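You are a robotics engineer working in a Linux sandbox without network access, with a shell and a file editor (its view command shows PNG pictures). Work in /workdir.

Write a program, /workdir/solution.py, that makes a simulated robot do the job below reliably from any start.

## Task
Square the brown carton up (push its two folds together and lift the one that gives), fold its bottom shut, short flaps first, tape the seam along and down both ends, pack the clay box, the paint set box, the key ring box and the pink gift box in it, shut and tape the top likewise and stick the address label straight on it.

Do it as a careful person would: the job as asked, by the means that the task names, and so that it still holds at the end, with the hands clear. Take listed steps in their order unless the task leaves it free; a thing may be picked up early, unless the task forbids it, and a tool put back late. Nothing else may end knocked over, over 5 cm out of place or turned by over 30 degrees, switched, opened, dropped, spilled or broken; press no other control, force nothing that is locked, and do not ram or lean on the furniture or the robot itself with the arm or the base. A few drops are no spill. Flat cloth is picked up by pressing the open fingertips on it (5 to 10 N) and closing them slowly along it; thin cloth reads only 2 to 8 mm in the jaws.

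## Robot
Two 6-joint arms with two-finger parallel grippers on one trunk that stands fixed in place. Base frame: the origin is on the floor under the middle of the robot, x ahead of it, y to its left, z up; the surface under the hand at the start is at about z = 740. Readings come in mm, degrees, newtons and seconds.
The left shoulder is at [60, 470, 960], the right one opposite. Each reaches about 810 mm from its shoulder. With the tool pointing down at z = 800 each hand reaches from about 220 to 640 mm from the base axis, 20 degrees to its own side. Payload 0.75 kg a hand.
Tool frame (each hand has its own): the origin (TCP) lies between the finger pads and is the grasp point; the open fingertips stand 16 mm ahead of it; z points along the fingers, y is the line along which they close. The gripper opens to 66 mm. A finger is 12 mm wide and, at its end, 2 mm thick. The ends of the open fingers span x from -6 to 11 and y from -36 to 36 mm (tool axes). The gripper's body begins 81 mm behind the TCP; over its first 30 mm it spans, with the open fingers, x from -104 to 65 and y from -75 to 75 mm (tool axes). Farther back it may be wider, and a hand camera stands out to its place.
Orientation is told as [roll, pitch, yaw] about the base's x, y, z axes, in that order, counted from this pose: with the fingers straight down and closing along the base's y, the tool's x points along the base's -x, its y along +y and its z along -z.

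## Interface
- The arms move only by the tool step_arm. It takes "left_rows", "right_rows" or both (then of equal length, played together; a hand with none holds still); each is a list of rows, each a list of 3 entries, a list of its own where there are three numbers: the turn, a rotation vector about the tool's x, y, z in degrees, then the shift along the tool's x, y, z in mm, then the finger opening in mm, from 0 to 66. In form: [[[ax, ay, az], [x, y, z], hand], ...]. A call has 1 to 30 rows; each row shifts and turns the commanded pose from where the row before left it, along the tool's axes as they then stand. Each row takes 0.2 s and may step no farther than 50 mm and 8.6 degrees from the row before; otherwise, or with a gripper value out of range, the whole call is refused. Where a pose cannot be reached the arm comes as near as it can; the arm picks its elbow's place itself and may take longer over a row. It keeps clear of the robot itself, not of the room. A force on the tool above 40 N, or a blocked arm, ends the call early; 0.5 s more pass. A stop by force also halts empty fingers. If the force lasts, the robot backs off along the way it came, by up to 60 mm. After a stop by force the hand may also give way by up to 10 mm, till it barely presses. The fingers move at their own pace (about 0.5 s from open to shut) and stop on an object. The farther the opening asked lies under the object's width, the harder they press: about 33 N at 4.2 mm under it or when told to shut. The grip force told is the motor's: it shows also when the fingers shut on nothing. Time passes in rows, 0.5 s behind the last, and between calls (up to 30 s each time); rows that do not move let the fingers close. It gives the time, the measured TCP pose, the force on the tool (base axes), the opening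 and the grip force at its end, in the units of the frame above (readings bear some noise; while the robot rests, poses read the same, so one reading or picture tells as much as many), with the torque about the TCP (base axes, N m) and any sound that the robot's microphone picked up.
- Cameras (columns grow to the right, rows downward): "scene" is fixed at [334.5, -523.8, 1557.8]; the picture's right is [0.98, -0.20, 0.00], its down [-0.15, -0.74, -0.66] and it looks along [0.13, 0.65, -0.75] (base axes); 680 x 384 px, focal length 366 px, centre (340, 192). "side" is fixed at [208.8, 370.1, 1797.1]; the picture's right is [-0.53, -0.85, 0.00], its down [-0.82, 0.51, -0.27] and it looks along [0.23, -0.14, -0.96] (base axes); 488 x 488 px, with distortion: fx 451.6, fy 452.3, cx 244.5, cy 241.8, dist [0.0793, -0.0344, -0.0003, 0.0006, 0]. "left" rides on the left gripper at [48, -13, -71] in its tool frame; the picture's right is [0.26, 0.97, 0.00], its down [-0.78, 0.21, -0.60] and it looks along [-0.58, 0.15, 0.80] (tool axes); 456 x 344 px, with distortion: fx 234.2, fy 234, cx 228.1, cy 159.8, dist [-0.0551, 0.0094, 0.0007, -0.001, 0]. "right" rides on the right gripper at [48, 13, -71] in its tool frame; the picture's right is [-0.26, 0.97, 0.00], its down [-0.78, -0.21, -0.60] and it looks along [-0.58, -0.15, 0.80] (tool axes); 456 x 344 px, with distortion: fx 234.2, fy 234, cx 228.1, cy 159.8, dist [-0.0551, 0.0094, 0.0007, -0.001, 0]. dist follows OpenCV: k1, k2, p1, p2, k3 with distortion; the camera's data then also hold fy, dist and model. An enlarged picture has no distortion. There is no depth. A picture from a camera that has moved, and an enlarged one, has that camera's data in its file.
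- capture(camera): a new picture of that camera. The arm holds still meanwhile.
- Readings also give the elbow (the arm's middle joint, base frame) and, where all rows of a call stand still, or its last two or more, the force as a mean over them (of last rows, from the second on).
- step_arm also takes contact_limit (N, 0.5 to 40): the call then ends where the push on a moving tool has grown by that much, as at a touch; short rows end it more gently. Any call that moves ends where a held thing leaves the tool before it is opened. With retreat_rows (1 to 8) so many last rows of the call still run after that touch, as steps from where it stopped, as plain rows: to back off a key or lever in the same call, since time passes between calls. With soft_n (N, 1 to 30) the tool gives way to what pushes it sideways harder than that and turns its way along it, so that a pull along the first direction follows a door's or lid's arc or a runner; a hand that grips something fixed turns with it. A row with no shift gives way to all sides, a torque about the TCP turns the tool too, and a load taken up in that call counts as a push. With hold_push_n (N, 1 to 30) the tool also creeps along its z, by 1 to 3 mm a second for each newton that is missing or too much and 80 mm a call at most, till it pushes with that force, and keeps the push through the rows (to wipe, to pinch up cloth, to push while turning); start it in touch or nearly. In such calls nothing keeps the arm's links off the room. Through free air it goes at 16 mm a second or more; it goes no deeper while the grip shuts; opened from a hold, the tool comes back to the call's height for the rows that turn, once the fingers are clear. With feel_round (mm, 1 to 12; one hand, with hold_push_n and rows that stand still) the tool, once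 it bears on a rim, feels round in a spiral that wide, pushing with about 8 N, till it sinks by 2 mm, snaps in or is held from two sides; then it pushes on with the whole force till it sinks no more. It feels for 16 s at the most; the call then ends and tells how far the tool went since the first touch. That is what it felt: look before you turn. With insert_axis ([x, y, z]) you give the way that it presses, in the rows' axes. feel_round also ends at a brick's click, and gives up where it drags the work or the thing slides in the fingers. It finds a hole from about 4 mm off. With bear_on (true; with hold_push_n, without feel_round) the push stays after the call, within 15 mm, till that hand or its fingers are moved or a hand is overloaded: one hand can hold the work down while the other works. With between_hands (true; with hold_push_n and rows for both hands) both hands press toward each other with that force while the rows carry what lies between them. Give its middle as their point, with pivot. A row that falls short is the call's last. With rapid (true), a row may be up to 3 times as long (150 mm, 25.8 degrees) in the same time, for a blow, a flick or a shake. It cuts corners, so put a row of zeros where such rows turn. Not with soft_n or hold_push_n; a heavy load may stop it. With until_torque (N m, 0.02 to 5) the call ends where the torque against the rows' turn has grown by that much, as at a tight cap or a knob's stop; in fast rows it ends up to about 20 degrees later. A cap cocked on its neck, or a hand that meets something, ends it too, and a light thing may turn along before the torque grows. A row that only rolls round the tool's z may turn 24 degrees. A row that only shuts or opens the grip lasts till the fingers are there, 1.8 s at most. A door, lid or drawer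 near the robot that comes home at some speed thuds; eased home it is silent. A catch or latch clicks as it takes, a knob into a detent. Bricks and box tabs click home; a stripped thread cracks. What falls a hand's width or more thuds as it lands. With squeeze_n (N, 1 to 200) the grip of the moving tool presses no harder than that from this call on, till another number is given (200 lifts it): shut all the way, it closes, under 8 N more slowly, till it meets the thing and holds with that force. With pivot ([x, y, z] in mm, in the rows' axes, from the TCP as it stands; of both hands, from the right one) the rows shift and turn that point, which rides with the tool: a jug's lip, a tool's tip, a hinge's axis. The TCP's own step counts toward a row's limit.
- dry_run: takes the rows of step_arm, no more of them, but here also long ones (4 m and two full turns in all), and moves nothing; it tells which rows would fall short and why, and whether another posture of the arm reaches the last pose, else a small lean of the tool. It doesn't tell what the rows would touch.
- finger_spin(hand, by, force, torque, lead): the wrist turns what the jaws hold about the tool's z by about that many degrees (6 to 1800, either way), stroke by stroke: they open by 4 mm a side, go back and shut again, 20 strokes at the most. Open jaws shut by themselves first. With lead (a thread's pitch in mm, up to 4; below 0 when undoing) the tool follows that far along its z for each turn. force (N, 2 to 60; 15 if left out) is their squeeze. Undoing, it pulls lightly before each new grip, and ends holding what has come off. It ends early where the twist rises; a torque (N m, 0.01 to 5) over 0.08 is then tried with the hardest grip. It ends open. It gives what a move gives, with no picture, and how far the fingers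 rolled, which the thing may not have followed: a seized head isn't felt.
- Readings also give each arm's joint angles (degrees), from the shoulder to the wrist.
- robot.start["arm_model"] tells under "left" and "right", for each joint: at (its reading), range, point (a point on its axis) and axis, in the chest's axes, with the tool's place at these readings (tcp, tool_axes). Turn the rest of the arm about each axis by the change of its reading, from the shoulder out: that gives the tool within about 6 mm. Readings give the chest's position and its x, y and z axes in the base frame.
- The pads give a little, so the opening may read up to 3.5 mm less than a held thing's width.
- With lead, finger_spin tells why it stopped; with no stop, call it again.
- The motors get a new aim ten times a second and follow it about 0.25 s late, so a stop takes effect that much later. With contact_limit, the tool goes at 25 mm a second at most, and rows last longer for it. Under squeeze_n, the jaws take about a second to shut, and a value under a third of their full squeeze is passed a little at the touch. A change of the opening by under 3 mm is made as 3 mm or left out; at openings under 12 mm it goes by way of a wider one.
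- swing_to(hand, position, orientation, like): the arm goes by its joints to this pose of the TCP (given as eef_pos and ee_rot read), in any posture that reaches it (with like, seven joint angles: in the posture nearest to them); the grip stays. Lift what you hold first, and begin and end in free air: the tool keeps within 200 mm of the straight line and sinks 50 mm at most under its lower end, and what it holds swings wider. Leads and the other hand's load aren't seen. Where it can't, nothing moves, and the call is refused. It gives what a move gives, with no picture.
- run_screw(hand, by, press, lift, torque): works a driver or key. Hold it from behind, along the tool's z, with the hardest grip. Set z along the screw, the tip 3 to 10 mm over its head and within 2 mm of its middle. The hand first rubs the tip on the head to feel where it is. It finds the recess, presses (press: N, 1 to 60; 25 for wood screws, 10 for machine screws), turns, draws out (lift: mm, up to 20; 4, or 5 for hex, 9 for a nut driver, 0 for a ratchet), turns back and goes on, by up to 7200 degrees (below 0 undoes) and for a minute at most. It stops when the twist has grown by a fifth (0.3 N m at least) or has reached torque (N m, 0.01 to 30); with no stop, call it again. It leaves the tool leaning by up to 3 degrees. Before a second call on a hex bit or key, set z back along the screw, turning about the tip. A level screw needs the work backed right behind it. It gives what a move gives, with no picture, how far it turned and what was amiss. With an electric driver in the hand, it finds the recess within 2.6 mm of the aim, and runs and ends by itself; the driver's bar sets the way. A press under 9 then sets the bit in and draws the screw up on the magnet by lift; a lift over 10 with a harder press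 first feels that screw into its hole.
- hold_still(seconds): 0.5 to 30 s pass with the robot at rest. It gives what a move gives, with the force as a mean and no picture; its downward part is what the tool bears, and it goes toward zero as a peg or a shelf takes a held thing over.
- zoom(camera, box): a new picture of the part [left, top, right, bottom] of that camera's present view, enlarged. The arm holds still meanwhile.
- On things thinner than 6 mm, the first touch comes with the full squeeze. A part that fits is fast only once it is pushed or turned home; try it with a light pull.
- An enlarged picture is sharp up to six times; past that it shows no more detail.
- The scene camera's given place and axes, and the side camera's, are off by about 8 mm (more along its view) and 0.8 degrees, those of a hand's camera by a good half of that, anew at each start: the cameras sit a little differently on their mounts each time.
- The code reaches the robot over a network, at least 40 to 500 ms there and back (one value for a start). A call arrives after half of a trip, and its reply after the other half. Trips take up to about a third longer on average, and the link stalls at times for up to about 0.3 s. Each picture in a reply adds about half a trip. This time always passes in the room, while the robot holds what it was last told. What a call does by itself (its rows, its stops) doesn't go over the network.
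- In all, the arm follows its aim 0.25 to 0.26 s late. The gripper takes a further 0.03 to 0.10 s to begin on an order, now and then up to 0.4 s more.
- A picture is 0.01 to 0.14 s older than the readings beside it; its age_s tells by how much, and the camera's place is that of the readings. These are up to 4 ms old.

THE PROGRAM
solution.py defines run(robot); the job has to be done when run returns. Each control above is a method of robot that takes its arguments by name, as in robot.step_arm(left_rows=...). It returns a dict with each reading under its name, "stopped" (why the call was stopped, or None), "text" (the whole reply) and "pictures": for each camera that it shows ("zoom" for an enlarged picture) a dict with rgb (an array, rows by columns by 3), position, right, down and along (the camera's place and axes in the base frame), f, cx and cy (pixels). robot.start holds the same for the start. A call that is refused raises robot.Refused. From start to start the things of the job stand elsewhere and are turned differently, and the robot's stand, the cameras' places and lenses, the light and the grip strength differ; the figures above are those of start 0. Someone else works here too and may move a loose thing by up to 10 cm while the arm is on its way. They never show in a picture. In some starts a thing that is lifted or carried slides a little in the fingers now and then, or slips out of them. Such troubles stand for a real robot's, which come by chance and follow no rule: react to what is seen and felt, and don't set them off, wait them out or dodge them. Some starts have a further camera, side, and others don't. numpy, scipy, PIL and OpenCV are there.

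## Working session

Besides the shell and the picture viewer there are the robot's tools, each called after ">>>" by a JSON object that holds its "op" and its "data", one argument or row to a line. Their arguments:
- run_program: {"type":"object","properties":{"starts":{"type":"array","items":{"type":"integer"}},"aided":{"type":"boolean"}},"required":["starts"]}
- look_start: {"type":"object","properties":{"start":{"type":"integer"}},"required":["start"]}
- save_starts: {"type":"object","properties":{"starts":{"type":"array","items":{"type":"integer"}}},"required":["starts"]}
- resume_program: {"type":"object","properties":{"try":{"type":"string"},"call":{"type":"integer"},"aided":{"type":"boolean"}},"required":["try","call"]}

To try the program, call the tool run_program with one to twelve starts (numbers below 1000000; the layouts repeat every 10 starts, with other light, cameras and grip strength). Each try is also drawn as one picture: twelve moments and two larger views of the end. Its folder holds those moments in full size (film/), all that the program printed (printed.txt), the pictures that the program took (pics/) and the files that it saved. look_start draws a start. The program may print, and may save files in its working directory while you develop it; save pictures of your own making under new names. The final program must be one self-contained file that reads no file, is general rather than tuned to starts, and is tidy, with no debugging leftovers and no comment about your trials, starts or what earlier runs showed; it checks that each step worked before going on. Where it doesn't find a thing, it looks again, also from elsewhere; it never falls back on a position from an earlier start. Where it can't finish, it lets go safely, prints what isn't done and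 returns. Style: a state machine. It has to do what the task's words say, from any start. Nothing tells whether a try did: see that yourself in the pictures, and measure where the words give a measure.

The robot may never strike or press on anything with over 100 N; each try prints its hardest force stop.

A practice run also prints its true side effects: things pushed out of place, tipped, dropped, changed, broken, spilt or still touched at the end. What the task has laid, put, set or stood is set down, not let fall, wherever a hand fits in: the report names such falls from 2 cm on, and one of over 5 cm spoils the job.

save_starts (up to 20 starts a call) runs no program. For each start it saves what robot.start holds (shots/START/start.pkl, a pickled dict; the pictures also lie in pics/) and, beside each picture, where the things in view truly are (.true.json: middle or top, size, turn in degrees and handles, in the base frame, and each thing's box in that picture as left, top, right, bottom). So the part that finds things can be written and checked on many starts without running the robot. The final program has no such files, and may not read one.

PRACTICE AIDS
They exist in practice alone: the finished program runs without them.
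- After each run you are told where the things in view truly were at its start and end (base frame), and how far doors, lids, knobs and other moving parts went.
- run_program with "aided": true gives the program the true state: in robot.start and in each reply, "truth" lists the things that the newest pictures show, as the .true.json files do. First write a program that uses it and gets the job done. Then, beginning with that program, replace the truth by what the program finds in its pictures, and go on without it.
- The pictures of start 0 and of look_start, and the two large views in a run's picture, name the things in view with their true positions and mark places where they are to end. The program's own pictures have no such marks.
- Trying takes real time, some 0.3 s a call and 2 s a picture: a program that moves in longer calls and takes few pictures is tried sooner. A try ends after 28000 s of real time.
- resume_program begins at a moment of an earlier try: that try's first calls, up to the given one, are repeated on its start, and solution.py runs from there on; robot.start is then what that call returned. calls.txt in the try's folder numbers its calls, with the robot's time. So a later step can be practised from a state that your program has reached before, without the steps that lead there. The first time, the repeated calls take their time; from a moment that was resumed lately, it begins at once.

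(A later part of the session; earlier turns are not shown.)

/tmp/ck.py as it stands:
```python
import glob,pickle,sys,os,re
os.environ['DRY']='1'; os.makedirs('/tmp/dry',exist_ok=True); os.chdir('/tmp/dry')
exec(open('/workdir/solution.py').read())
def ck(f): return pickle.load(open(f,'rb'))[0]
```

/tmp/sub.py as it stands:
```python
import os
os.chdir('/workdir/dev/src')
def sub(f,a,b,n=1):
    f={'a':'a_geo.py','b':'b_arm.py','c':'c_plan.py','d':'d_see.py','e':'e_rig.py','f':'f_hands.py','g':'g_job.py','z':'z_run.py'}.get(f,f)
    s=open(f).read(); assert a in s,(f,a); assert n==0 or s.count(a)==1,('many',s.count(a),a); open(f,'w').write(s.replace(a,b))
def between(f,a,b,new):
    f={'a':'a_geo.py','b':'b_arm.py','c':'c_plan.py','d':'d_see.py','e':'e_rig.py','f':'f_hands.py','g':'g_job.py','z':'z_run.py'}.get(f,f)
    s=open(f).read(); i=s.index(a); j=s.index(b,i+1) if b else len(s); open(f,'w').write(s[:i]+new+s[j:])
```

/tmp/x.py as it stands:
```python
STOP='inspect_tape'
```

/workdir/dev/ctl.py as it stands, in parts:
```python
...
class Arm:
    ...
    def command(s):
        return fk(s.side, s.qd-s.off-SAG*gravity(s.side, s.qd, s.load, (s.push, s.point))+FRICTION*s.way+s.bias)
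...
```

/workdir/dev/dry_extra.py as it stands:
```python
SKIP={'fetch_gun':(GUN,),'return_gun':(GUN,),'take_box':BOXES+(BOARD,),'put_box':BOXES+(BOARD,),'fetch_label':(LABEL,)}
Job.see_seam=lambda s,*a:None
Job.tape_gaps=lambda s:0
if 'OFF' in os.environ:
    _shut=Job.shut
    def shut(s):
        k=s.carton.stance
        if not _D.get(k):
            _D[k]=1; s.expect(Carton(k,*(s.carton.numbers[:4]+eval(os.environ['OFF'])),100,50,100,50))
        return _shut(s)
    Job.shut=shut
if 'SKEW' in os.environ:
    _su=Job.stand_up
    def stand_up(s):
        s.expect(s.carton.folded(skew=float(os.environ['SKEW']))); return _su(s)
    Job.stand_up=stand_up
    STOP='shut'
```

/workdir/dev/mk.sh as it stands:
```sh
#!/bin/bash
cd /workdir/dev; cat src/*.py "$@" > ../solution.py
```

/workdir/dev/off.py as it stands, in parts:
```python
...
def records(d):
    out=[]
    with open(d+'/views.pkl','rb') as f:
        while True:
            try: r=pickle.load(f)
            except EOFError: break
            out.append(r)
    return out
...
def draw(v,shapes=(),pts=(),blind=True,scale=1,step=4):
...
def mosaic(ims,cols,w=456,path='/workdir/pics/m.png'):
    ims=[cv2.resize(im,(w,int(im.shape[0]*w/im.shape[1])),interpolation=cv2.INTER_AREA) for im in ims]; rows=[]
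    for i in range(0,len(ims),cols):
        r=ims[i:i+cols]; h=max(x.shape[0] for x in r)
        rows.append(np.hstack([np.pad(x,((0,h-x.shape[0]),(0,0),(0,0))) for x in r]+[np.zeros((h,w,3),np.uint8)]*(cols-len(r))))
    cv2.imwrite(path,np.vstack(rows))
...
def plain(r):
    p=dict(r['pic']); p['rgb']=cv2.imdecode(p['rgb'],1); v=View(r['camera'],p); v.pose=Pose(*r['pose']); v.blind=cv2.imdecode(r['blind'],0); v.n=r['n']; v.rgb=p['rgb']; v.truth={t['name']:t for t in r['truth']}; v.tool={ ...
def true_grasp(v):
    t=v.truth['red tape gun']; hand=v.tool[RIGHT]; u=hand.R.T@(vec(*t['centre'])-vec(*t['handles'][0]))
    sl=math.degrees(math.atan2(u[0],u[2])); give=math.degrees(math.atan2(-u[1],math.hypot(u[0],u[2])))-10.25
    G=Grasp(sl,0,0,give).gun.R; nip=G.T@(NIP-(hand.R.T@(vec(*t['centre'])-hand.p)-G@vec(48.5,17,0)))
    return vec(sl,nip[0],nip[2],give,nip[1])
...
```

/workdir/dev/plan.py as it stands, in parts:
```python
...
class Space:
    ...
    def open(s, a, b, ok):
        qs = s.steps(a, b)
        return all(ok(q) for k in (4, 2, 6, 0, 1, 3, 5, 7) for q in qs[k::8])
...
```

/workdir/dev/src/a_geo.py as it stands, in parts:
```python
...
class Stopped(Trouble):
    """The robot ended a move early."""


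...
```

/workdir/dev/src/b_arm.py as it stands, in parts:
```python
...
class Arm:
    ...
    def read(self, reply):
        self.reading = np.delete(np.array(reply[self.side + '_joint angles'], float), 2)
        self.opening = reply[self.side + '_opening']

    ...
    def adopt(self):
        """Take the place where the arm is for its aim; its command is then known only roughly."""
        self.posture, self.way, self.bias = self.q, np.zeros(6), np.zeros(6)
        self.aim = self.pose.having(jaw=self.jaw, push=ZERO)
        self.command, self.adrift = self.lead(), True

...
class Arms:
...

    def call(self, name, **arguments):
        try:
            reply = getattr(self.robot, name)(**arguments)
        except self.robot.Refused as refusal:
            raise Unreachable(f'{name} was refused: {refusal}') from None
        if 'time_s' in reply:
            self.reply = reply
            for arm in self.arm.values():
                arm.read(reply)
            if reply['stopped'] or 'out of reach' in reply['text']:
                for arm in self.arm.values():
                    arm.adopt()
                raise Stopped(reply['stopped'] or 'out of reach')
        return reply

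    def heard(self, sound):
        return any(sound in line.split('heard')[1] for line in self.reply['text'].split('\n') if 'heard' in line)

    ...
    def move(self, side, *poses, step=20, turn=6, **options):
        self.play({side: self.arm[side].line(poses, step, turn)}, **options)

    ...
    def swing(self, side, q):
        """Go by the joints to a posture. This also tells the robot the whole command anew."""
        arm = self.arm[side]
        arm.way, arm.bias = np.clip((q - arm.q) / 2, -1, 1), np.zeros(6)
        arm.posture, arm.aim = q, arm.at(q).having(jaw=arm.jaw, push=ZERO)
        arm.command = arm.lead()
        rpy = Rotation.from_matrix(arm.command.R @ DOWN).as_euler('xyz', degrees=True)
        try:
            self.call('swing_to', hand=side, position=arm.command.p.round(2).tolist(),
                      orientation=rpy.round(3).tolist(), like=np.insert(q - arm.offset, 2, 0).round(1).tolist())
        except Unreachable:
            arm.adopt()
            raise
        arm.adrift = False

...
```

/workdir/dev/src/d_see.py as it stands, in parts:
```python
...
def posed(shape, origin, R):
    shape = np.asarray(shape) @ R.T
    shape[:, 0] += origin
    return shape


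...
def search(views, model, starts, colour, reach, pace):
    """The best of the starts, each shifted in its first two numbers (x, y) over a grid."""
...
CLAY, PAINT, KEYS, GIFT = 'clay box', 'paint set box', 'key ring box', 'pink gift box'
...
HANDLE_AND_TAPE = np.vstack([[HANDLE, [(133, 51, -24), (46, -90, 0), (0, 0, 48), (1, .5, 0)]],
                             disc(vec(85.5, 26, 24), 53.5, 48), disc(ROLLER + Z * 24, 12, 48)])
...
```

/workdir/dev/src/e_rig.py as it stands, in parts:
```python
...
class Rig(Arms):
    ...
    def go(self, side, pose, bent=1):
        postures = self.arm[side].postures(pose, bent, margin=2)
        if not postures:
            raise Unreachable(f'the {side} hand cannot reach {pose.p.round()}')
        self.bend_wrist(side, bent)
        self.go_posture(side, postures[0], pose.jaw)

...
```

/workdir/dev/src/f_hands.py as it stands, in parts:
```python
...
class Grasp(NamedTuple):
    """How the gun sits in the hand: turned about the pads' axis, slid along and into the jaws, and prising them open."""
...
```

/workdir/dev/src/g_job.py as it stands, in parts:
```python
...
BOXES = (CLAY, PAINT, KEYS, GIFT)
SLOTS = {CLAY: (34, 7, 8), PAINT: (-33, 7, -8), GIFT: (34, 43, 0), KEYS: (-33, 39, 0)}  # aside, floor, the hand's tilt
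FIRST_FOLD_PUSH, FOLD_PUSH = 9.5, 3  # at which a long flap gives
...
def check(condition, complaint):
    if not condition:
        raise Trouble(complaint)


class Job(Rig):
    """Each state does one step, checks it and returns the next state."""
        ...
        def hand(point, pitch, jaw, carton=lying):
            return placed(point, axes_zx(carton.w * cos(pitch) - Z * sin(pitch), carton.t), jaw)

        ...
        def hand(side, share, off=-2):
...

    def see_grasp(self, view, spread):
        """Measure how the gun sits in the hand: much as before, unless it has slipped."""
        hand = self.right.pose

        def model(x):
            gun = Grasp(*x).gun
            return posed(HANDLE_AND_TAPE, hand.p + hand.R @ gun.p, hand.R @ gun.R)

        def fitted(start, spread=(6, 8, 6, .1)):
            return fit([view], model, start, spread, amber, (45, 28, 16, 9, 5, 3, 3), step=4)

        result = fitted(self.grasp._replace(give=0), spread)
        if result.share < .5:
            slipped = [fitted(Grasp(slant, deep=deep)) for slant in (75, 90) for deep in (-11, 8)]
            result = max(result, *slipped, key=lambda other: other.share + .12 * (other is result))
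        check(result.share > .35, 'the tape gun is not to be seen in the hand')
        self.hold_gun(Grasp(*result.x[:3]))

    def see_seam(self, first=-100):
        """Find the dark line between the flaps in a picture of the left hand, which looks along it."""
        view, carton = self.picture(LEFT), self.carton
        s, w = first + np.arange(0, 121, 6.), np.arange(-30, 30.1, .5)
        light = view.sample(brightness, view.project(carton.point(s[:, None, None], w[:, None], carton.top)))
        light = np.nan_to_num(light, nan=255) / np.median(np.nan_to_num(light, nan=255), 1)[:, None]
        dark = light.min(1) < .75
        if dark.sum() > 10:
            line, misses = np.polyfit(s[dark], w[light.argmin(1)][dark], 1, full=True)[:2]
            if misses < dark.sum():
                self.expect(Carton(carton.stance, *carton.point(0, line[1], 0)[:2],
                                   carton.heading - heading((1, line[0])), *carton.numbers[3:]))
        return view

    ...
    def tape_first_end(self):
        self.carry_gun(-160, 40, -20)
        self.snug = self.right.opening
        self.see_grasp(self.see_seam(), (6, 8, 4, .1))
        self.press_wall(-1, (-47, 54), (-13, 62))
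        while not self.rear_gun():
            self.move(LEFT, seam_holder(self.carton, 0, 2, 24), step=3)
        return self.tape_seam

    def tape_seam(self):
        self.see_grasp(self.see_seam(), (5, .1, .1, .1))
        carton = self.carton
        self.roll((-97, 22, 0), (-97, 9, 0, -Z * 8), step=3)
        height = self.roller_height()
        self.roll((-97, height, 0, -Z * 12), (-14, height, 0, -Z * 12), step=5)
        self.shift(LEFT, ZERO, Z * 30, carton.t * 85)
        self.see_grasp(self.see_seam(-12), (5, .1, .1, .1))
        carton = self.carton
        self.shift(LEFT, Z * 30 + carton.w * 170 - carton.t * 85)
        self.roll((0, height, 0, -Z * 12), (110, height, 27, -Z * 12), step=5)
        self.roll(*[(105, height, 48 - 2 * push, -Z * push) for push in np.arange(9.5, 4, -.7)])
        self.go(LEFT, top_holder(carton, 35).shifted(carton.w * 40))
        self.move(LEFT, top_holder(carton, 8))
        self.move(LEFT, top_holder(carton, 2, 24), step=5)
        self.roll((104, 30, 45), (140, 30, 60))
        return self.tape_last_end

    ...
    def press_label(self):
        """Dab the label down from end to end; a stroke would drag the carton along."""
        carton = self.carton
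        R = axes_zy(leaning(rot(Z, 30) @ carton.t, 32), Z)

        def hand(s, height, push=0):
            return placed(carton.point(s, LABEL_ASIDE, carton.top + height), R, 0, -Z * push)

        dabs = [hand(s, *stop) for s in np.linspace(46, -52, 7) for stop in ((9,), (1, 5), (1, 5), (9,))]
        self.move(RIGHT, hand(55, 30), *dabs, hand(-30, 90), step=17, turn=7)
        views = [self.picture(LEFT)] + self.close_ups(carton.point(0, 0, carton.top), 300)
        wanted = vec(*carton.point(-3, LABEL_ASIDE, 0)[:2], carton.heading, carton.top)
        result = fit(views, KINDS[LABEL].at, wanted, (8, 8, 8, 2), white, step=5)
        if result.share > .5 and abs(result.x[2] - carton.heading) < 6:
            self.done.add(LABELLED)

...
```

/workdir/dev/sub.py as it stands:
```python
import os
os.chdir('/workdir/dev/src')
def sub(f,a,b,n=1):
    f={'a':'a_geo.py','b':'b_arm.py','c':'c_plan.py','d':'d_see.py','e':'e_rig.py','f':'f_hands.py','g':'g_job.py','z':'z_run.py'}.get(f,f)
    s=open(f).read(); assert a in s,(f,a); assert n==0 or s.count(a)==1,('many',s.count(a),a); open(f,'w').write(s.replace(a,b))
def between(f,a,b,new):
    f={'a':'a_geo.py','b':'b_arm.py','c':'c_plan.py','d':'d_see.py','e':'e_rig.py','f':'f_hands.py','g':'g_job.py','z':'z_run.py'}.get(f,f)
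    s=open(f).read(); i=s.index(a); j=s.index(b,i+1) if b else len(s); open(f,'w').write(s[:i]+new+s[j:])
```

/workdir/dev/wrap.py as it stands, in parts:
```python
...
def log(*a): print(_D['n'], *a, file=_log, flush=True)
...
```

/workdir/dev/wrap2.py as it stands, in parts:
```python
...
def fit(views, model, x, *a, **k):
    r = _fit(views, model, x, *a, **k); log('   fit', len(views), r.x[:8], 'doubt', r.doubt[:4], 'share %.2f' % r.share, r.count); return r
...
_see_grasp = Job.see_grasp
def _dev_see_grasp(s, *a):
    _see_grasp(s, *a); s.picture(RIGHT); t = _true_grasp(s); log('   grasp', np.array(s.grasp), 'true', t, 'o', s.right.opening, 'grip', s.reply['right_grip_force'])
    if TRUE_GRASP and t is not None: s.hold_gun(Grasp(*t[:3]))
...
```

```bash
cd /workdir/runs; grep -B3 -A8 -E '!!|STATE tape_seam' 120_start85/log.txt | cut -c1-150 | head -50; cat /tmp/rips.py; python3 /tmp/rips.py 116; python3 /tmp/rips.py 120
```

```text
448       roller s -140 w -1 z 12 aim [-140.   14.  -50.] push 0.0 F 0.2 give 0.0 dq [-0.1  0.7  1.2] o 21.8  
450   L1703 r e[ 1.6 -0.1 -2.7] o21.8 F[13  5 -9] q[109 -42]
450       roller s -110 w 1 z 31 aim [-110.   34.    0.] push 0.0 F 0.5 give 0.0 dq [-0.2  0.5  0.5] o 21.8  
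450 STATE tape_seam t 864.9 tries 0
451    fit 1 [ 82.6  -5.6 -14.8   0. ] doubt [0.1 0.1 0.1 0.1] share 0.47 87
451    fit 1 [ 83.6 -16.1 -10.5   0. ] doubt [0.5 1.  1.5 0.1] share 0.62 131
451    fit 1 [ 85.2 -14.5  -5.4   0. ] doubt [0.7 1.1 2.2 0.1] share 0.64 133
451    fit 1 [ 83.8 -15.8 -10.1   0. ] doubt [0.5 1.  1.5 0.1] share 0.63 131
451    fit 1 [ 87.2 -13.9   1.    0. ] doubt [0.8 1.  2.6 0.1] share 0.50 102
452    grasp [ 85.2 -14.5  -5.4   0. ] true [ 82.3  -2.4 -13.    0.1   3.3] o 21.8 grip 32.8
453   L1710 r e[ 0.4  0.5 -9.1] o21.8 F[0 0 1] q[104 -31]
453       roller s -100 w -3 z -1 aim [-97.   9.   0.] push 8.0 F 0.2 give 0.0 dq [ 0.1  0.6 -0.8] o 21.8  
import glob,re,sys
for d in sorted(glob.glob('/workdir/runs/%s_start*'%sys.argv[1])):
    st=None; out=[]; pend=0
    for ln in open(d+'/log.txt'):
        if ' STATE ' in ln:
            st=ln.split()[2]
            if st in('tape_first_end','tape_last_end','tape_seam'): out.append('\n   '+st[5:] if st=='tape_first_end' else '| '+st[5:])
            pend=0
        if 'heard' in ln: pend+=ln.count('rip')
        m=re.search(r'roller s (\S+) w (\S+) z (\S+).*give (\S+)',ln)
        if m and pend:
            out.append(('%d'%pend if st=='tape_seam' else ('%s/%s'%(m[3],m[2]))+('x%d'%pend if pend>1 else ''))); pend=0
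        if m and st=='tape_last_end': g=m[4]
        if 'gaps' in ln and 'FAILED' not in ln: out.append('GAPS '+ln.split()[-1])
    print(d[-7:],' '.join(out))
start80 
   first_end -48/4 -41/-6 -18/5 | seam 1 2 7 | last_end -13/8 -22/-3 -40/8 GAPS 0 
   first_end -47/5 -40/-6 -18/5 | seam 1 3 6 | last_end -12/7 -20/-3 -39/7 GAPS 0
start81 
   first_end -47/5 -39/-5 -19/4 | seam 1 2 7 | last_end -12/7 -20/-4 -49/-3 GAPS 0 
   first_end -46/5 -41/-6 -17/6 | seam 1 2 7 | last_end -13/8 -19/-4 -50/-4 GAPS 0
start82 
   first_end -50/5 -41/-5 -18/5 | seam 1 2 7 | last_end -12/7 -21/-3 -49/-2 GAPS 0 
   first_end -50/5 -41/-6 -17/6 | seam 3 7 | last_end -21/-3 -24/8 -50/-3 GAPS 0
start83 
   first_end -47/5 -41/-5 -19/6 | seam 1 2 7 | last_end -13/8 -20/-3 -17/7 -51/-3 -34/2 GAPS 0 
   first_end -47/5 -41/-6 -16/5 | seam 1 2 7 | last_end -12/8 -21/-3 -16/8 -24/7 -48/-3 GAPS 0
start84 
   first_end -49/5 -30/5 -12/4 | seam 1 2 7 | last_end -12/6 -18/-4 -18/5 -20/5 -50/-5 GAPS 0 
   first_end -48/4 -42/-6 -12/6 -19/-5 | seam 1 2 5 | last_end -13/8 -18/-3 -18/7 -23/8 -50/-4 GAPS 0
start85 
   first_end -48/5 -41/-6 -18/4 | seam 1 2 5 1 | last_end -13/6 -25/6 -37/8 GAPS 0 
   first_end -47/5 -30/7 -14/7 -18/-5
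start86 
start87 
   first_end -47/4 -39/-5 -17/5 | seam 3 5 | last_end -13/8 -21/-2 -35/-2 -31/-4 -39/8 GAPS 2 
   first_end -46/6 -30/5 -17/7 | seam 1 2 7 | last_end -13/9 -21/-2 -50/-2 GAPS 0 
   first_end -50/4 -30/5 -15/6 -19/-7 | seam 3 6 | last_end -11/6 -22/-4 -19/7 -52/-4 GAPS 0
start88 
   first_end -45/5 -40/-6 -14/5 | seam 3 5 | last_end -13/6 -22/7 -39/8 GAPS 2 
   first_end -46/5 -37/-6 -16/6 | seam 1 2 7 | last_end -11/6 -20/-2 -37/8 GAPS 0 
   first_end -46/4 -39/-5 -27/7 -16/6 | seam 1 3 6 | last_end -11/9 -29/9 -50/-2 GAPS 0
start89 
   first_end -49/6 -31/4 -19/4 | seam 1 2 7 | last_end -12/7 -21/-2 -39/6 GAPS 0 
   first_end -49/4 -40/-5 -19/4 | seam 1 2 7 | last_end -12/6 -19/-2 -37/9 -48/-1 GAPS 0
start85 
   first_end -49/5 -28/7 -15/5 | seam 3 6 | last_end -13/7 -23/-3 -40/7 -50/-4 -44/-4
```

```bash
cd /workdir/runs; python3 - <<'E'
import glob,re
import numpy as np
for d in sorted(glob.glob('116_start*'))+['120_start85']:
    L=open(d+'/log.txt').read().split('\n'); out=[]
    for i,l in enumerate(L):
        if ' grasp ' in l:
            a,b=[np.array(x.split(),float) for x in re.findall(r'\[(.*?)\]',l)]
            fits=[]
            j=i-1
            while ' fit ' in L[j]: fits.insert(0,L[j].split('share')[1].split()[0]); j-=1
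            e=a[:3]-b[:3]
            out.append('%s%d/%d/%d'%('*' if len(fits)>1 else '',*np.round(e))+'('+fits[0][1:]+')')
    print(d[-2:],' '.join(out))
E
awk '/STATE tape_seam/{n++} n==1' 116_start87/log.txt | sed -n 1,32p | cut -c1-150
```

```text
80 0/-6/0(.59) 0/-5/-1(.50) *0/-5/-1(.47) -1/-5/0(.56) *0/-6/-1(.49) -1/-5/-1(.74)
81 0/-5/1(.78) 0/-5/1(.64) 0/-4/1(.73) 1/-5/1(.67) 1/-5/2(.67) 1/-4/2(.76)
82 -1/-6/0(.65) 0/-7/0(.55) 0/-6/0(.63) -1/-6/0(.61) -1/-7/0(.55) 0/-6/0(.65)
83 1/-5/4(.64) 1/-4/3(.70) 1/-3/3(.61) 0/-6/3(.68) 1/-5/4(.64) 2/-5/3(.63)
84 0/-5/-4(.73) 0/-5/-4(.52) -1/-6/-4(.66) 0/-5/-4(.73) 0/-2/-2(.58) 0/-3/-2(.67)
85 -1/-3/-3(.69) 0/-4/-2(.53) 0/-4/-2(.55) 0/-3/-3(.62)
86 
87 0/-3/1(.66) *1/-13/6(.41) *1/0/7(.47) 0/-4/4(.72) *-1/-6/2(.48) -1/-3/1(.59) -1/-4/1(.58) *1/-11/7(.42) 1/-10/7(.53)
88 0/-4/9(.66) *1/-14/12(.46) *1/-1/10(.49) 1/-2/13(.66) 1/-3/12(.54) 1/-2/12(.57) 1/-4/9(.71) 0/-6/8(.51) 0/-4/8(.59)
89 0/-2/1(.75) -1/-2/2(.54) -1/-2/2(.78) 0/-2/0(.70) 0/-3/1(.51) 0/-1/1(.75)
85 0/-3/-3(.66) *3/-12/8(.47) *0/-6/0(.31)
192 STATE tape_seam t 368.2 tries 0
193    fit 1 [85.6 -6.8 -7.5  0. ] doubt [0.1 0.1 0.1 0.1] share 0.41 78
193    fit 1 [ 85.7 -14.2  -5.8   0. ] doubt [0.6 1.4 1.6 0.1] share 0.47 93
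193    fit 1 [ 87.3 -15.1  -0.9   0. ] doubt [0.5 1.2 1.6 0.1] share 0.58 117
193    fit 1 [ 86.3 -13.7  -4.2   0. ] doubt [0.6 1.3 1.7 0.1] share 0.45 90
193    fit 1 [ 87.8 -14.2   0.5   0. ] doubt [0.6 1.3 1.7 0.1] share 0.51 102
194    grasp [ 87.3 -15.1  -0.9   0. ] true [86.7 -1.7 -7.4  1.5 -0.3] o 21.8 grip 27.5
195   L1696 r e[ 2.6 -0.3 -9.6] o21.8 F[0 0 1] q[106 -26]
195       roller s -102 w -3 z -1 aim [-97.   9.   0.] push 8.0 F 0.1 give 0.0 dq [ 0.   0.7 -1.3] o 21.8  
196   NOTE heard: rip, rip, rip
196   L1698 r e[ 3.4 -2.   0.4] o21.8 F[8 5 1] q[111 -22]
196       roller s -24 w 1 z -2 aim [-14.   -1.2   0. ] push 12.0 F 1.0 give 0.0 dq [-0.4  0.2 -1.5] o 21.8  RIP
197   L1699 l e[ 2.6 -0.6  0.7] o66.0 F[  4 -11   0] q[103  36]
198    fit 1 [ 87.5 -15.1  -0.9  -0. ] doubt [0.1 0.1 0.1 0.1] share 0.47 136
198    fit 1 [86.3 -1.8 -3.7  0. ] doubt [0.4 0.4 0.9 0.1] share 0.55 127
198    fit 1 [87.5 -1.8 -1.3  0. ] doubt [0.4 0.5 0.9 0.1] share 0.58 134
198    fit 1 [86.9 -1.8 -2.5  0. ] doubt [0.4 0.4 0.9 0.1] share 0.59 137
198    fit 1 [88.  -1.9 -0.5  0. ] doubt [0.3 0.5 0.8 0.1] share 0.61 143
199    grasp [88.  -1.9 -0.5  0. ] true [86.9 -1.6 -7.2  0.4 -0.7] o 21.8 grip 28.1
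200   L1702 l e[ 1.3  0.1 -1.5] o66.0 F[-9  6 -3] q[86 42]
201   NOTE heard: rip, rip, rip
202   NOTE heard: rip, rip
202   L1703 r e[ 4.  -1.2 -2.7] o23.8 F[-1 -9  2] q[103 -36]
202       roller s 101 w 1 z -2 aim [110.   -1.2  27. ] push 12.0 F 1.1 give 0.0 dq [-0.4  0.2 -1.2] o 23.8  RIP
203   L1704 r e[ 2.2 -2.3 -0.8] o23.1 F[ -2 -10  -1] q[100 -41]
203       roller s 101 w -2 z -1 aim [105.   -1.2  38.8] push 4.6 F 0.7 give 0.0 dq [-0.3 -0.3 -0.6] o 23.1  
205   L1706 l e[-0.7 -0.4  2.3] o0.0 F[ 3 -1  3] q[53 67]
206   L1707 l e[-0.9 -1.   3. ] o0.0 F[-16  16  22] q[54 67]
207   L1708 r e[ 1.4 -2.2  3.2] o21.8 F[  1 -13  -4] q[ 83 -50]
207       roller s 139 w -1 z 32 aim [140.  30.  60.] push 0.0 F 0.3 give 0.0 dq [-0.1 -0.6  0.1] o 21.8  
207 STATE tape_last_end t 407.6 tries 0
208   L1668 r e[-0.2 -1.5  4.5] o21.8 F[  1 -12  -1] q[ 81 -55]
```

```bash
cd /workdir/dev; grep -n 'HANDLE_AND_TAPE' -B12 -A4 src/d_see.py | sed -n 1,70p; sed -n '/^def fit/,/^def [a-z]*(/p' src/d_see.py; cat > /tmp/a.py <<'E'
exec(open('/workdir/dev/off.py').read())
ims=[]
for d,n,gs in (('120_start85',451,[(82.6,-5.6,-14.8),(85.2,-14.5,-5.4)]),('116_start87',193,[(85.6,-6.8,-7.5),(87.3,-15.1,-.9)])):
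    r=[r for r in records('/workdir/runs/'+d) if r['n']==n][0]; v=plain(r); hand=v.tool[RIGHT]
    for g in gs:
        gun=Grasp(*g).gun; sh=posed(HANDLE_AND_TAPE,hand.p+hand.R@gun.p,hand.R@gun.R)
        ims.append(draw(v,[sh],scale=2,blind=False))
mosaic(ims,2,700)
E
python3 /tmp/a.py
```

```text
345-
346-CLAY, PAINT, KEYS, GIFT = 'clay box', 'paint set box', 'key ring box', 'pink gift box'
347-LABEL, GUN, BOARD = 'address label', 'tape gun', 'board'
348-SIZES = {CLAY: (100, 50, 32), PAINT: (105, 40, 28), KEYS: (62, 44, 24), GIFT: (50, 50, 36), LABEL: (114, 76, .5)}
349-KINDS = {name: Kind(box(SIZES[name]), colour, TABLE + 9, range(0, 180, 12))
350-         for name, colour in ((PAINT, blue), (KEYS, green), (GIFT, pink))}
351-KINDS[CLAY] = Kind(np.array([solid((-50, -25, 31), (50, 25, 32))]), white_and_orange, TABLE + 9, range(0, 180, 12))
352-KINDS[BOARD] = Kind(box((330, 200, 9)), kraft, TABLE, range(0, 180, 6))
353-KINDS[LABEL] = Kind(box(SIZES[LABEL]), white, TABLE + 75, range(-60, 61, 10))
354-# The gun's frame: the origin in the handle where it is gripped, x toward the roller, y toward the roll.
355-HANDLE, ROLLER = solid((-100, -11, -13.5), (25, 10, 13.5)), vec(190, -33.5, 0)
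356-KINDS[GUN] = Kind(np.vstack([[HANDLE], disc(vec(85.5, 26, 25), 37)]), red, TABLE + 29, range(-60, 61, 6))
357:HANDLE_AND_TAPE = np.vstack([[HANDLE, [(133, 51, -24), (46, -90, 0), (0, 0, 48), (1, .5, 0)]],
358-                             disc(vec(85.5, 26, 24), 53.5, 48), disc(ROLLER + Z * 24, 12, 48)])
359-
360-
361-def hanging_label(x):
def fit(views, model, x, spread, colour, reaches=(16, 9, 5, 3, 3), step=7, cameras=None, marks=None):
    """Lay the outline of model(x) on the colour's borders in all views, starting from x, which may be off by spread.

    With cameras(x), x moves the cameras too; marks() then gives further misses to make small."""
    x, spread = np.array(x, float), np.array(spread, float)
    likely = x.copy()
    cameras = cameras or (lambda _: [view.pose for view in views])

    def misses(x):
        shape = model(x)
        return np.concatenate([((view.project(points_of(shape, e.which, e.where), pose) - e.pixels) * e.across).sum(1)
                               for view, pose, e in zip(views, cameras(x), edges)] + ([marks()] if marks else []))

    for reach in reaches:
        for view, pose in zip(views, cameras(x)):
            view.pose = pose
        edges = [view.edges(model(x), colour, reach, step) for view in views]
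        miss, noise = misses(x), max(.6, reach / 5)
        slopes = np.column_stack([(misses(x + h) - miss) / 1e-3 for h in np.diag(spread * 1e-3)])
        change, pull = np.zeros(len(x)), (likely - x) / spread
        for loose in (4, 2, 1, 1, 1):
            weights = 1 / (1 + ((miss + slopes @ change) / (noise * loose)) ** 2) ** 1.5 / (3 * noise) ** 2
            normal = slopes.T @ (slopes * weights[:, None]) + np.eye(len(x))
            change = np.linalg.solve(normal, pull - slopes.T @ (weights * miss))
        x += change * spread
    for view, pose in zip(views, cameras(x)):
        view.pose = pose
    count = int((np.abs(misses(x)[:sum(len(e.which) for e in edges)]) < 2).sum())
    doubt = np.sqrt(np.diag(np.linalg.inv(normal))) * spread
    return Fit(x, doubt, count / max(1, sum(e.expected for e in edges)), count)


# ------------------------------------------------------------------------------------------ the things' shapes

LENGTH, WIDTH, CARD, FLAP = 220., 150., 3.5, 75.  # the carton inside, its card, its flaps
HINGES = (47., 50.5)  # of the short and the long flaps, from the middle of the walls


def tube(skew, upper=(0, 0, 0, 0), lower=(0, 0, 0, 0)):
```

View /workdir/pics/m.png

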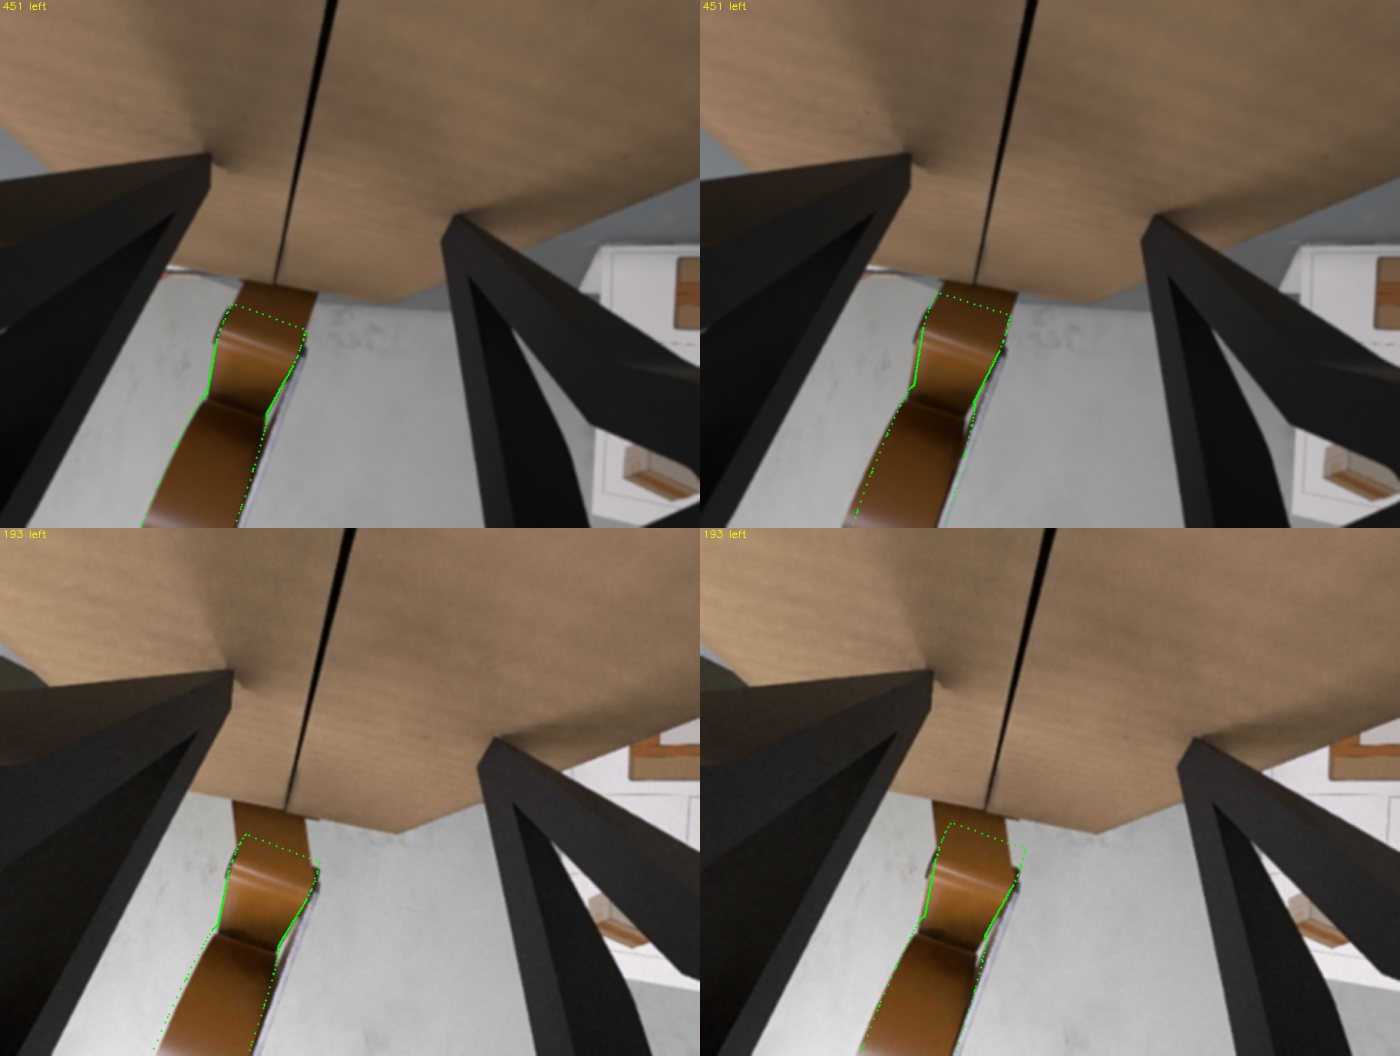

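```bash
cd /workdir/runs; grep -A12 'STATE press_label' 116_start87/log.txt | head -8 | cut -c1-170; grep -A8 'STATE press_label' 116_start80/log.txt | cut -c1-150;  cat 116_start88/printed.txt | cut -c1-200; awk '/STATE take_box/{n++} n==3' 116_start88/log.txt | cut -c1-170 | head -30; tail -3 116_start88/log.txt | cut -c1-400
```

```text
694 STATE press_label t 1270.8 tries 0
695 !! step_arm Unreachable step_arm was refused: the controller broke the call off; the robot may have moved [('l', array([ 454.2,   84.4, 1104.6])), ('r', array([322.3,
695   L1910 r e[-110.5   49.6   23. ] o14.3 F[ 3 12 -6] q[ 88 -74]
695 FAILED press_label Unreachable('step_arm was refused: the controller broke the call off; the robot may have moved') 
695 STATE recover t 1270.8 tries 0
696   L1947 r e[-64.8  51.7  12.6] o34.0 F[ 0  0 -2] q[ 71 -66]
697   L1947 r e[-62.3  57.3  26.4] o34.0 F[ 1  1 -7] q[ 69 -68]
698   L1947 r e[-63.4  56.3  26.7] o34.0 F[ 1  2 -5] q[ 68 -72]
546 STATE press_label t 1042.6 tries 0
548   L1910 r e[ 1.3 -0.9 -0.6] o0.0 F[ 2  2 -5] q[ 70 -69]
551    fit 3 [414.9 -48.2 140.2 842.1] doubt [0.2 0.3 0.4 0.4] share 0.81 261
552 END C[374.0, -93.0, 792.0] y140.0 t90 clay box[445.0, -5.0, 763.0] y-41.0 t0 paint set[400.0, -59.0, 761.0] y-40.0 t0 key ring [405.0, -53.0, 787.
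553 END C[374.0, -93.0, 792.0] y140.0 t90 address l[413.0, -47.0, 845.0] y-129.0 t0 ftf=90 Btf=90 ltf=102 rtf=105 lw=87 Bw=92 rw=87 label fee[495.0, -
inspect_tape: the tape has gaps
All done.
ended in press_label
497 STATE take_box t 931.1 tries 0
500    fit 1 [401.1 463.3   0.4 750.1] doubt [0.6 0.7 1.3 2.7] share 0.90 44
502    fit 2 [400.7 464.    0.  749.8] doubt [0.5 0.4 0.9 1.1] share 0.98 94
502    note key ring box [400.7 464.    0.  749.8] [400.0, 460.0, 761.0] -180.0
504   L1820 l e[-0.9  2.3 -2.7] o60.0 F[ 1 -1  4] q[132  24]
505    fit 1 [402.5 464.2  -0.1 749.1] doubt [0.5 0.5 1.2 0.9] share 0.81 69
506   L1826 l e[0.2 2.3 0.3] o60.0 F[0 1 9] q[132  17]
507   L1827 l e[0.2 1.7 0.3] o60.0 F[-3  2  9] q[132  17]
508   L1827 l e[0.2 1.7 0.3] o60.3 F[ 0  2 10] q[132  17]
509   L1827 l e[0.8 1.4 0.2] o59.6 F[ 1  4 13] q[132  17]
510   L1828 l e[ 1.1 -3.4  0.3] o43.0 F[ 1  2 10] q[132  16]
511   L1832 l e[-1.6 -1.4 -3.4] o43.0 F[-2  0 -8] q[131  29]
511 STATE put_box t 948.0 tries 0
513   L1842 l e[-5.6 -4.   3.1] o43.0 F[ 2 -2  3] q[72 56]
514   L1844 l e[4.  0.2 8.2] o43.0 F[ 3 -1  8] q[74 52]
515   L1849 l e[3.4 0.4 5.4] o51.5 F[ 4 -3  4] q[74 51]
516   L1850 l e[-2.5  0.6 -2.5] o52.0 F[ 0  0 -6] q[60 75]
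520    fit 3 [386.8  27.2 141.3  92.4   1.  -57.1   2.  -59.1] doubt [0.2 0.3 0.1 0.2] share 0.86 434
520    truth C[334.0, -38.0, 792.0] y141.0 t90 Btf=-56 ftf=-59 rw=87 ltf=0 Bw=92 rbf=90
719    fit 3 [416.3 -46.6 140.1 845.6] doubt [0.3 0.2 0.3 0.6] share 0.91 261
720 END C[370.0, -97.0, 792.0] y140.0 t90 clay box[437.0, -13.0, 763.0] y139.0 t0 paint set[399.0, -61.0, 761.0] y140.0 t0 key ring [401.0, -54.0, 787.0] y140.0 t0 pink gift[436.0, -11.0, 797.0] y140.0 t0 address l[410.0, -51.0, 845.0] y-130.0 t0 ftf=90 Btf=90 ltf=100 rtf=98 lw=87 Bw=92 fbf=90 rw=87 lbf=89
721 END C[370.0, -97.0, 792.0] y140.0 t90 address l[410.0, -51.0, 845.0] y-130.0 t0 ftf=90 Btf=90 ltf=100 rtf=98 lw=87 Bw=92 rw=87 rbf=89 label fee[445.0, -250.0, 777.0] y-90.0 t0 red tape [402.0, -406.0, 769.0] y-2.0 t0
```

```bash
cd /workdir/runs; python3 - <<'E'
import glob,re
for d in sorted(glob.glob('11[16]_start*')):
    L=open(d+'/log.txt').read().split('\n'); out=[]
    for i,l in enumerate(L):
        if 'STATE put_box' in l:
            mv=[x for x in L[i+1:i+7] if re.match(r'\d+ +(L\d+ l|!!)',x)]
            m=re.search(r'e\[(.*?)\] o(\S+) F\[(.*?)\]',mv[1]) if len(mv)>1 else None
            out.append('%s F%s'%(','.join('%.0f'%float(x) for x in m[1].split()),m[3].split()[2]) if m else 'STOP')
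    if out: print(d[-11:],' | '.join('%-14s'%o for o in out))
E
```

```text
111_start60 -0,-3,4 F7     | -1,1,2 F4      | 2,3,3 F5       | -0,0,1 F3     
111_start61 1,-2,3 F3      | 1,-1,2 F3      | 4,0,3 F5       | 2,-1,3 F5     
111_start62 2,0,4 F4       | 0,-2,0 F3      | 5,0,5 F6       | 1,1,4 F4      
111_start63 -2,-1,7 F8     | -3,-1,4 F3     | 2,1,3 F4       | -4,1,2 F4     
111_start64 -4,-4,4 F5     | -2,-1,2 F3     | 3,0,6 F5       | -1,-2,4 F3    
111_start65 -0,-2,5 F5     | -0,-3,2 F3     | 6,0,4 F6       | -0,-2,1 F4    
111_start66 -2,0,1 F2      | -3,0,3 F3      | 1,2,4 F5       | -2,2,4 F4     
111_start67 0,-0,2 F2      | 1,0,4 F4       | 4,-1,3 F5      | -1,-2,2 F4    
111_start69 -3,-0,2 F10    | 0,-2,4 F6      | 4,0,3 F5       | -1,-2,4 F3    
116_start80 1,-1,4 F6      | -2,-2,2 F4     | 4,1,5 F6       | -1,-1,-0 F3   
116_start81 1,-3,5 F9      | 2,-2,4 F7      | 4,0,3 F5       | 0,-4,5 F3     
116_start82 -1,1,0 F3      | 1,0,1 F3       | 4,2,2 F3       | -1,-0,1 F4    
116_start83 1,-4,13 F12    | -1,-1,6 F6     | 3,2,5 F6       | -4,-1,2 F5    
116_start84 -3,-4,2 F7     | -2,-2,-1 F4    | 4,0,2 F7       | -2,-6,2 F4    
116_start85 -2,-2,4 F8     | 1,-2,2 F6      | 5,0,3 F5       | 2,-2,2 F3     
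116_start87 -0,-1,3 F5     | 3,-0,4 F3      | 2,1,5 F5       | -2,1,0 F3     
116_start88 -0,1,-2 F2     | 1,-0,3 F2      | 4,0,8 F8       | 0,-3,7 F4     
116_start89 -3,-2,4 F2     | -3,-1,1 F2     | 5,0,7 F5       | -1,-2,3 F3    
```

```bash
cd /workdir/dev; python3 - <<'E'
exec(open('/workdir/dev/sub.py').read())
sub('g',"GIFT: (34, 43, 0), KEYS: (-33, 39, 0)}","GIFT: (32, 39, 0), KEYS: (-28, 35, 0)}")
between('g','    def see_grasp(self, view, spread):','    def see_seam(self','''    def see_grasp(self, view, taping=True):
        """Measure how the gun sits in the hand: much as before, unless it has slipped.

        The tape that hangs from the roller while taping hides how far the gun has slid."""
        hand, before, slide = self.right.pose, self.grasp._replace(give=0), .1 if taping else 8

        def model(x):
            gun = Grasp(*x).gun
            return posed(HANDLE_AND_TAPE, hand.p + hand.R @ gun.p, hand.R @ gun.R)

        def fitted(start, sink):
            return fit([view], model, start, (5.5, slide, sink, .1), amber, (45, 28, 16, 9, 5, 3, 3), step=4)

        result = fitted(before, slide / 2)
        if result.share < .5:
            slipped = [fitted(before._replace(slant=slant, deep=deep), 6) for slant in (75, 90) for deep in (-11, 8)]
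            result = max(result, *slipped, key=lambda other: other.share + .12 * (other is result))
        check(result.share > .35, 'the tape gun is not to be seen in the hand')
        self.hold_gun(Grasp(*result.x[:3]))

''')
sub('g','def see_grasp(self, view, taping=True):','def see_grasp(self, view, under_way=True):')
sub('g','.1 if taping else 8','.1 if under_way else 8')
sub('g','The tape that hangs from the roller while taping hides how far the gun has slid.','Once taping is under way, the tape at the roller hides how far the gun has slid.')
sub('g','self.see_grasp(self.see_seam(), (6, 8, 4, .1))','self.see_grasp(self.see_seam(), under_way=False)')
sub('g','self.see_grasp(self.see_seam(), (5, .1, .1, .1))','self.see_grasp(self.see_seam())')
sub('g','self.see_grasp(self.see_seam(-12), (5, .1, .1, .1))','self.see_grasp(self.see_seam(-12))')
between('b','    def call(self, name, **arguments):','    def heard(self','''    def call(self, name, **arguments):
        try:
            reply = getattr(self.robot, name)(**arguments)
        except self.robot.Refused as refusal:
            reply = self.reply if name == 'hold_still' else self.call('hold_still', seconds=.5)
            reply = {**reply, 'stopped': f'{name} was refused: {refusal}'}
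        if 'time_s' in reply:
            self.reply = reply
            for arm in self.arm.values():
                arm.read(reply)
            if reply['stopped'] or 'out of reach' in reply['text']:
                for arm in self.arm.values():
                    arm.adopt()
                raise Stopped(reply['stopped'] or 'out of reach')
        return reply

''')
between('b',"        try:\n            self.call('swing_to'","        arm.adrift = False",'''        self.call('swing_to', hand=side, position=arm.command.p.round(2).tolist(),
                  orientation=rpy.round(3).tolist(), like=np.insert(q - arm.offset, 2, 0).round(1).tolist())
''')
sub('a','"""The robot ended a move early."""','"""The robot ended a move early or refused it."""')
sub('g','''        dabs = [hand(s, *stop) for s in np.linspace(46, -52, 7) for stop in ((9,), (1, 5), (1, 5), (9,))]
        self.move(RIGHT, hand(55, 30), *dabs, hand(-30, 90), step=17, turn=7)
''','''        if self.right.posture[4] > 0:
            self.go(RIGHT, hand(55, 70), -1)
        dabs = [hand(s, *stop) for s in np.linspace(46, -52, 7) for stop in ((9,), (1, 5), (1, 5), (9,))]
        way = [hand(55, 30), *dabs, hand(-30, 90)]
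        for first in range(0, len(way), 10):
            self.move(RIGHT, *way[first:first + 10], step=17, turn=7)
''')
E
sed -i 's/def _dev_see_grasp(s, \*a):/def _dev_see_grasp(s, *a, **k):/; s/_see_grasp(s, \*a); s.picture/_see_grasp(s, *a, **k); s.picture/' wrap2.py
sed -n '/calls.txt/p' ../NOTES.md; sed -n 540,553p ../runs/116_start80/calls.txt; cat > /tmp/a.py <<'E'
exec(open('/tmp/ck.py').read())
exec(open('/workdir/dev/off.py').read().split('np.set_printoptions')[1].split('\n',1)[1])
Job.see_grasp=_see_grasp
for d in sorted(glob.glob('/workdir/runs/116_start*'))+['/workdir/runs/120_start85']+sorted(glob.glob('/workdir/runs/111_start6[3467]')):
    R={r['n']:r for r in records(d) if r['state'] in('tape_first_end','tape_seam')}; out=[]
    for n,r in R.items():
        if r['camera']!='left' or n+1 not in R: continue
        v=plain(r); t=true_grasp(plain(R[n+1]))
        class A: pose=v.tool[RIGHT]
        class J:
            right=A; grasp=Grasp() if r['state']=='tape_first_end' else g
            def hold_gun(s,x): s.grasp=x
        j=J()
        try: Job.see_grasp(j,v,r['state']=='tape_seam'); g=j.grasp; out.append('%d/%d/%d'%tuple(np.round(np.array(g[:3])-t[:3])))
        except Trouble: out.append('FAIL'); g=j.grasp
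    print(d[-2:],*out)
E
./mk.sh wrap.py wrap2.py; python3 /tmp/a.py
```

```text
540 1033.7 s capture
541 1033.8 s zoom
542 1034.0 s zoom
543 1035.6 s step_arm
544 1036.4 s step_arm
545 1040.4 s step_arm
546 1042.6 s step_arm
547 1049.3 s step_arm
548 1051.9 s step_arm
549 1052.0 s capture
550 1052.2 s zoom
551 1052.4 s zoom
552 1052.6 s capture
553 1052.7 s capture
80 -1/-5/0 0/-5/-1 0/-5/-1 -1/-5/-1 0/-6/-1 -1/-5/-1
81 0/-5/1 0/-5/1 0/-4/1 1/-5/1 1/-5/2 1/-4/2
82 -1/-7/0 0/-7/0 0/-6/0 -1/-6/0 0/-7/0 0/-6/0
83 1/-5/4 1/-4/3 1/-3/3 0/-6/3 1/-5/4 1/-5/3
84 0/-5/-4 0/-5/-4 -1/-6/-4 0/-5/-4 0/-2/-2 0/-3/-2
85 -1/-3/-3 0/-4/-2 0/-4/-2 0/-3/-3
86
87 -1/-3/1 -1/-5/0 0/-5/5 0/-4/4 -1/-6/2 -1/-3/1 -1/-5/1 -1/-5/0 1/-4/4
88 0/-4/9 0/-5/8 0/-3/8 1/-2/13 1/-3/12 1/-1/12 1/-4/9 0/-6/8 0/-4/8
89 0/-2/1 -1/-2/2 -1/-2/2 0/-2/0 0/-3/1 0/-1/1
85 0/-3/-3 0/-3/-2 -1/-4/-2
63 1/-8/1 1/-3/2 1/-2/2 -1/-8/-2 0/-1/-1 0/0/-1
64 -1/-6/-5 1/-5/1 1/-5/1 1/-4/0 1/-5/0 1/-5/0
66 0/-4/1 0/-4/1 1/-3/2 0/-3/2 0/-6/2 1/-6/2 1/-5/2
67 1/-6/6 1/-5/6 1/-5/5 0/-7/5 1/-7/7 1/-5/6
```

```bash
cd /workdir/dev; for s in 0 5; do python3 dry2.py $s 2>&1 | grep -E 'put_box|press_label|calls|Not|ended|CRASH' | cut -c1-230; done; echo "MAXFAIL=7" > /tmp/x.py; ./mk.sh wrap.py wrap2.py /tmp/x.py
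```

```text
ended in press_label
0 calls 372 cpu 9
ended in press_label
5 calls 372 cpu 9
```

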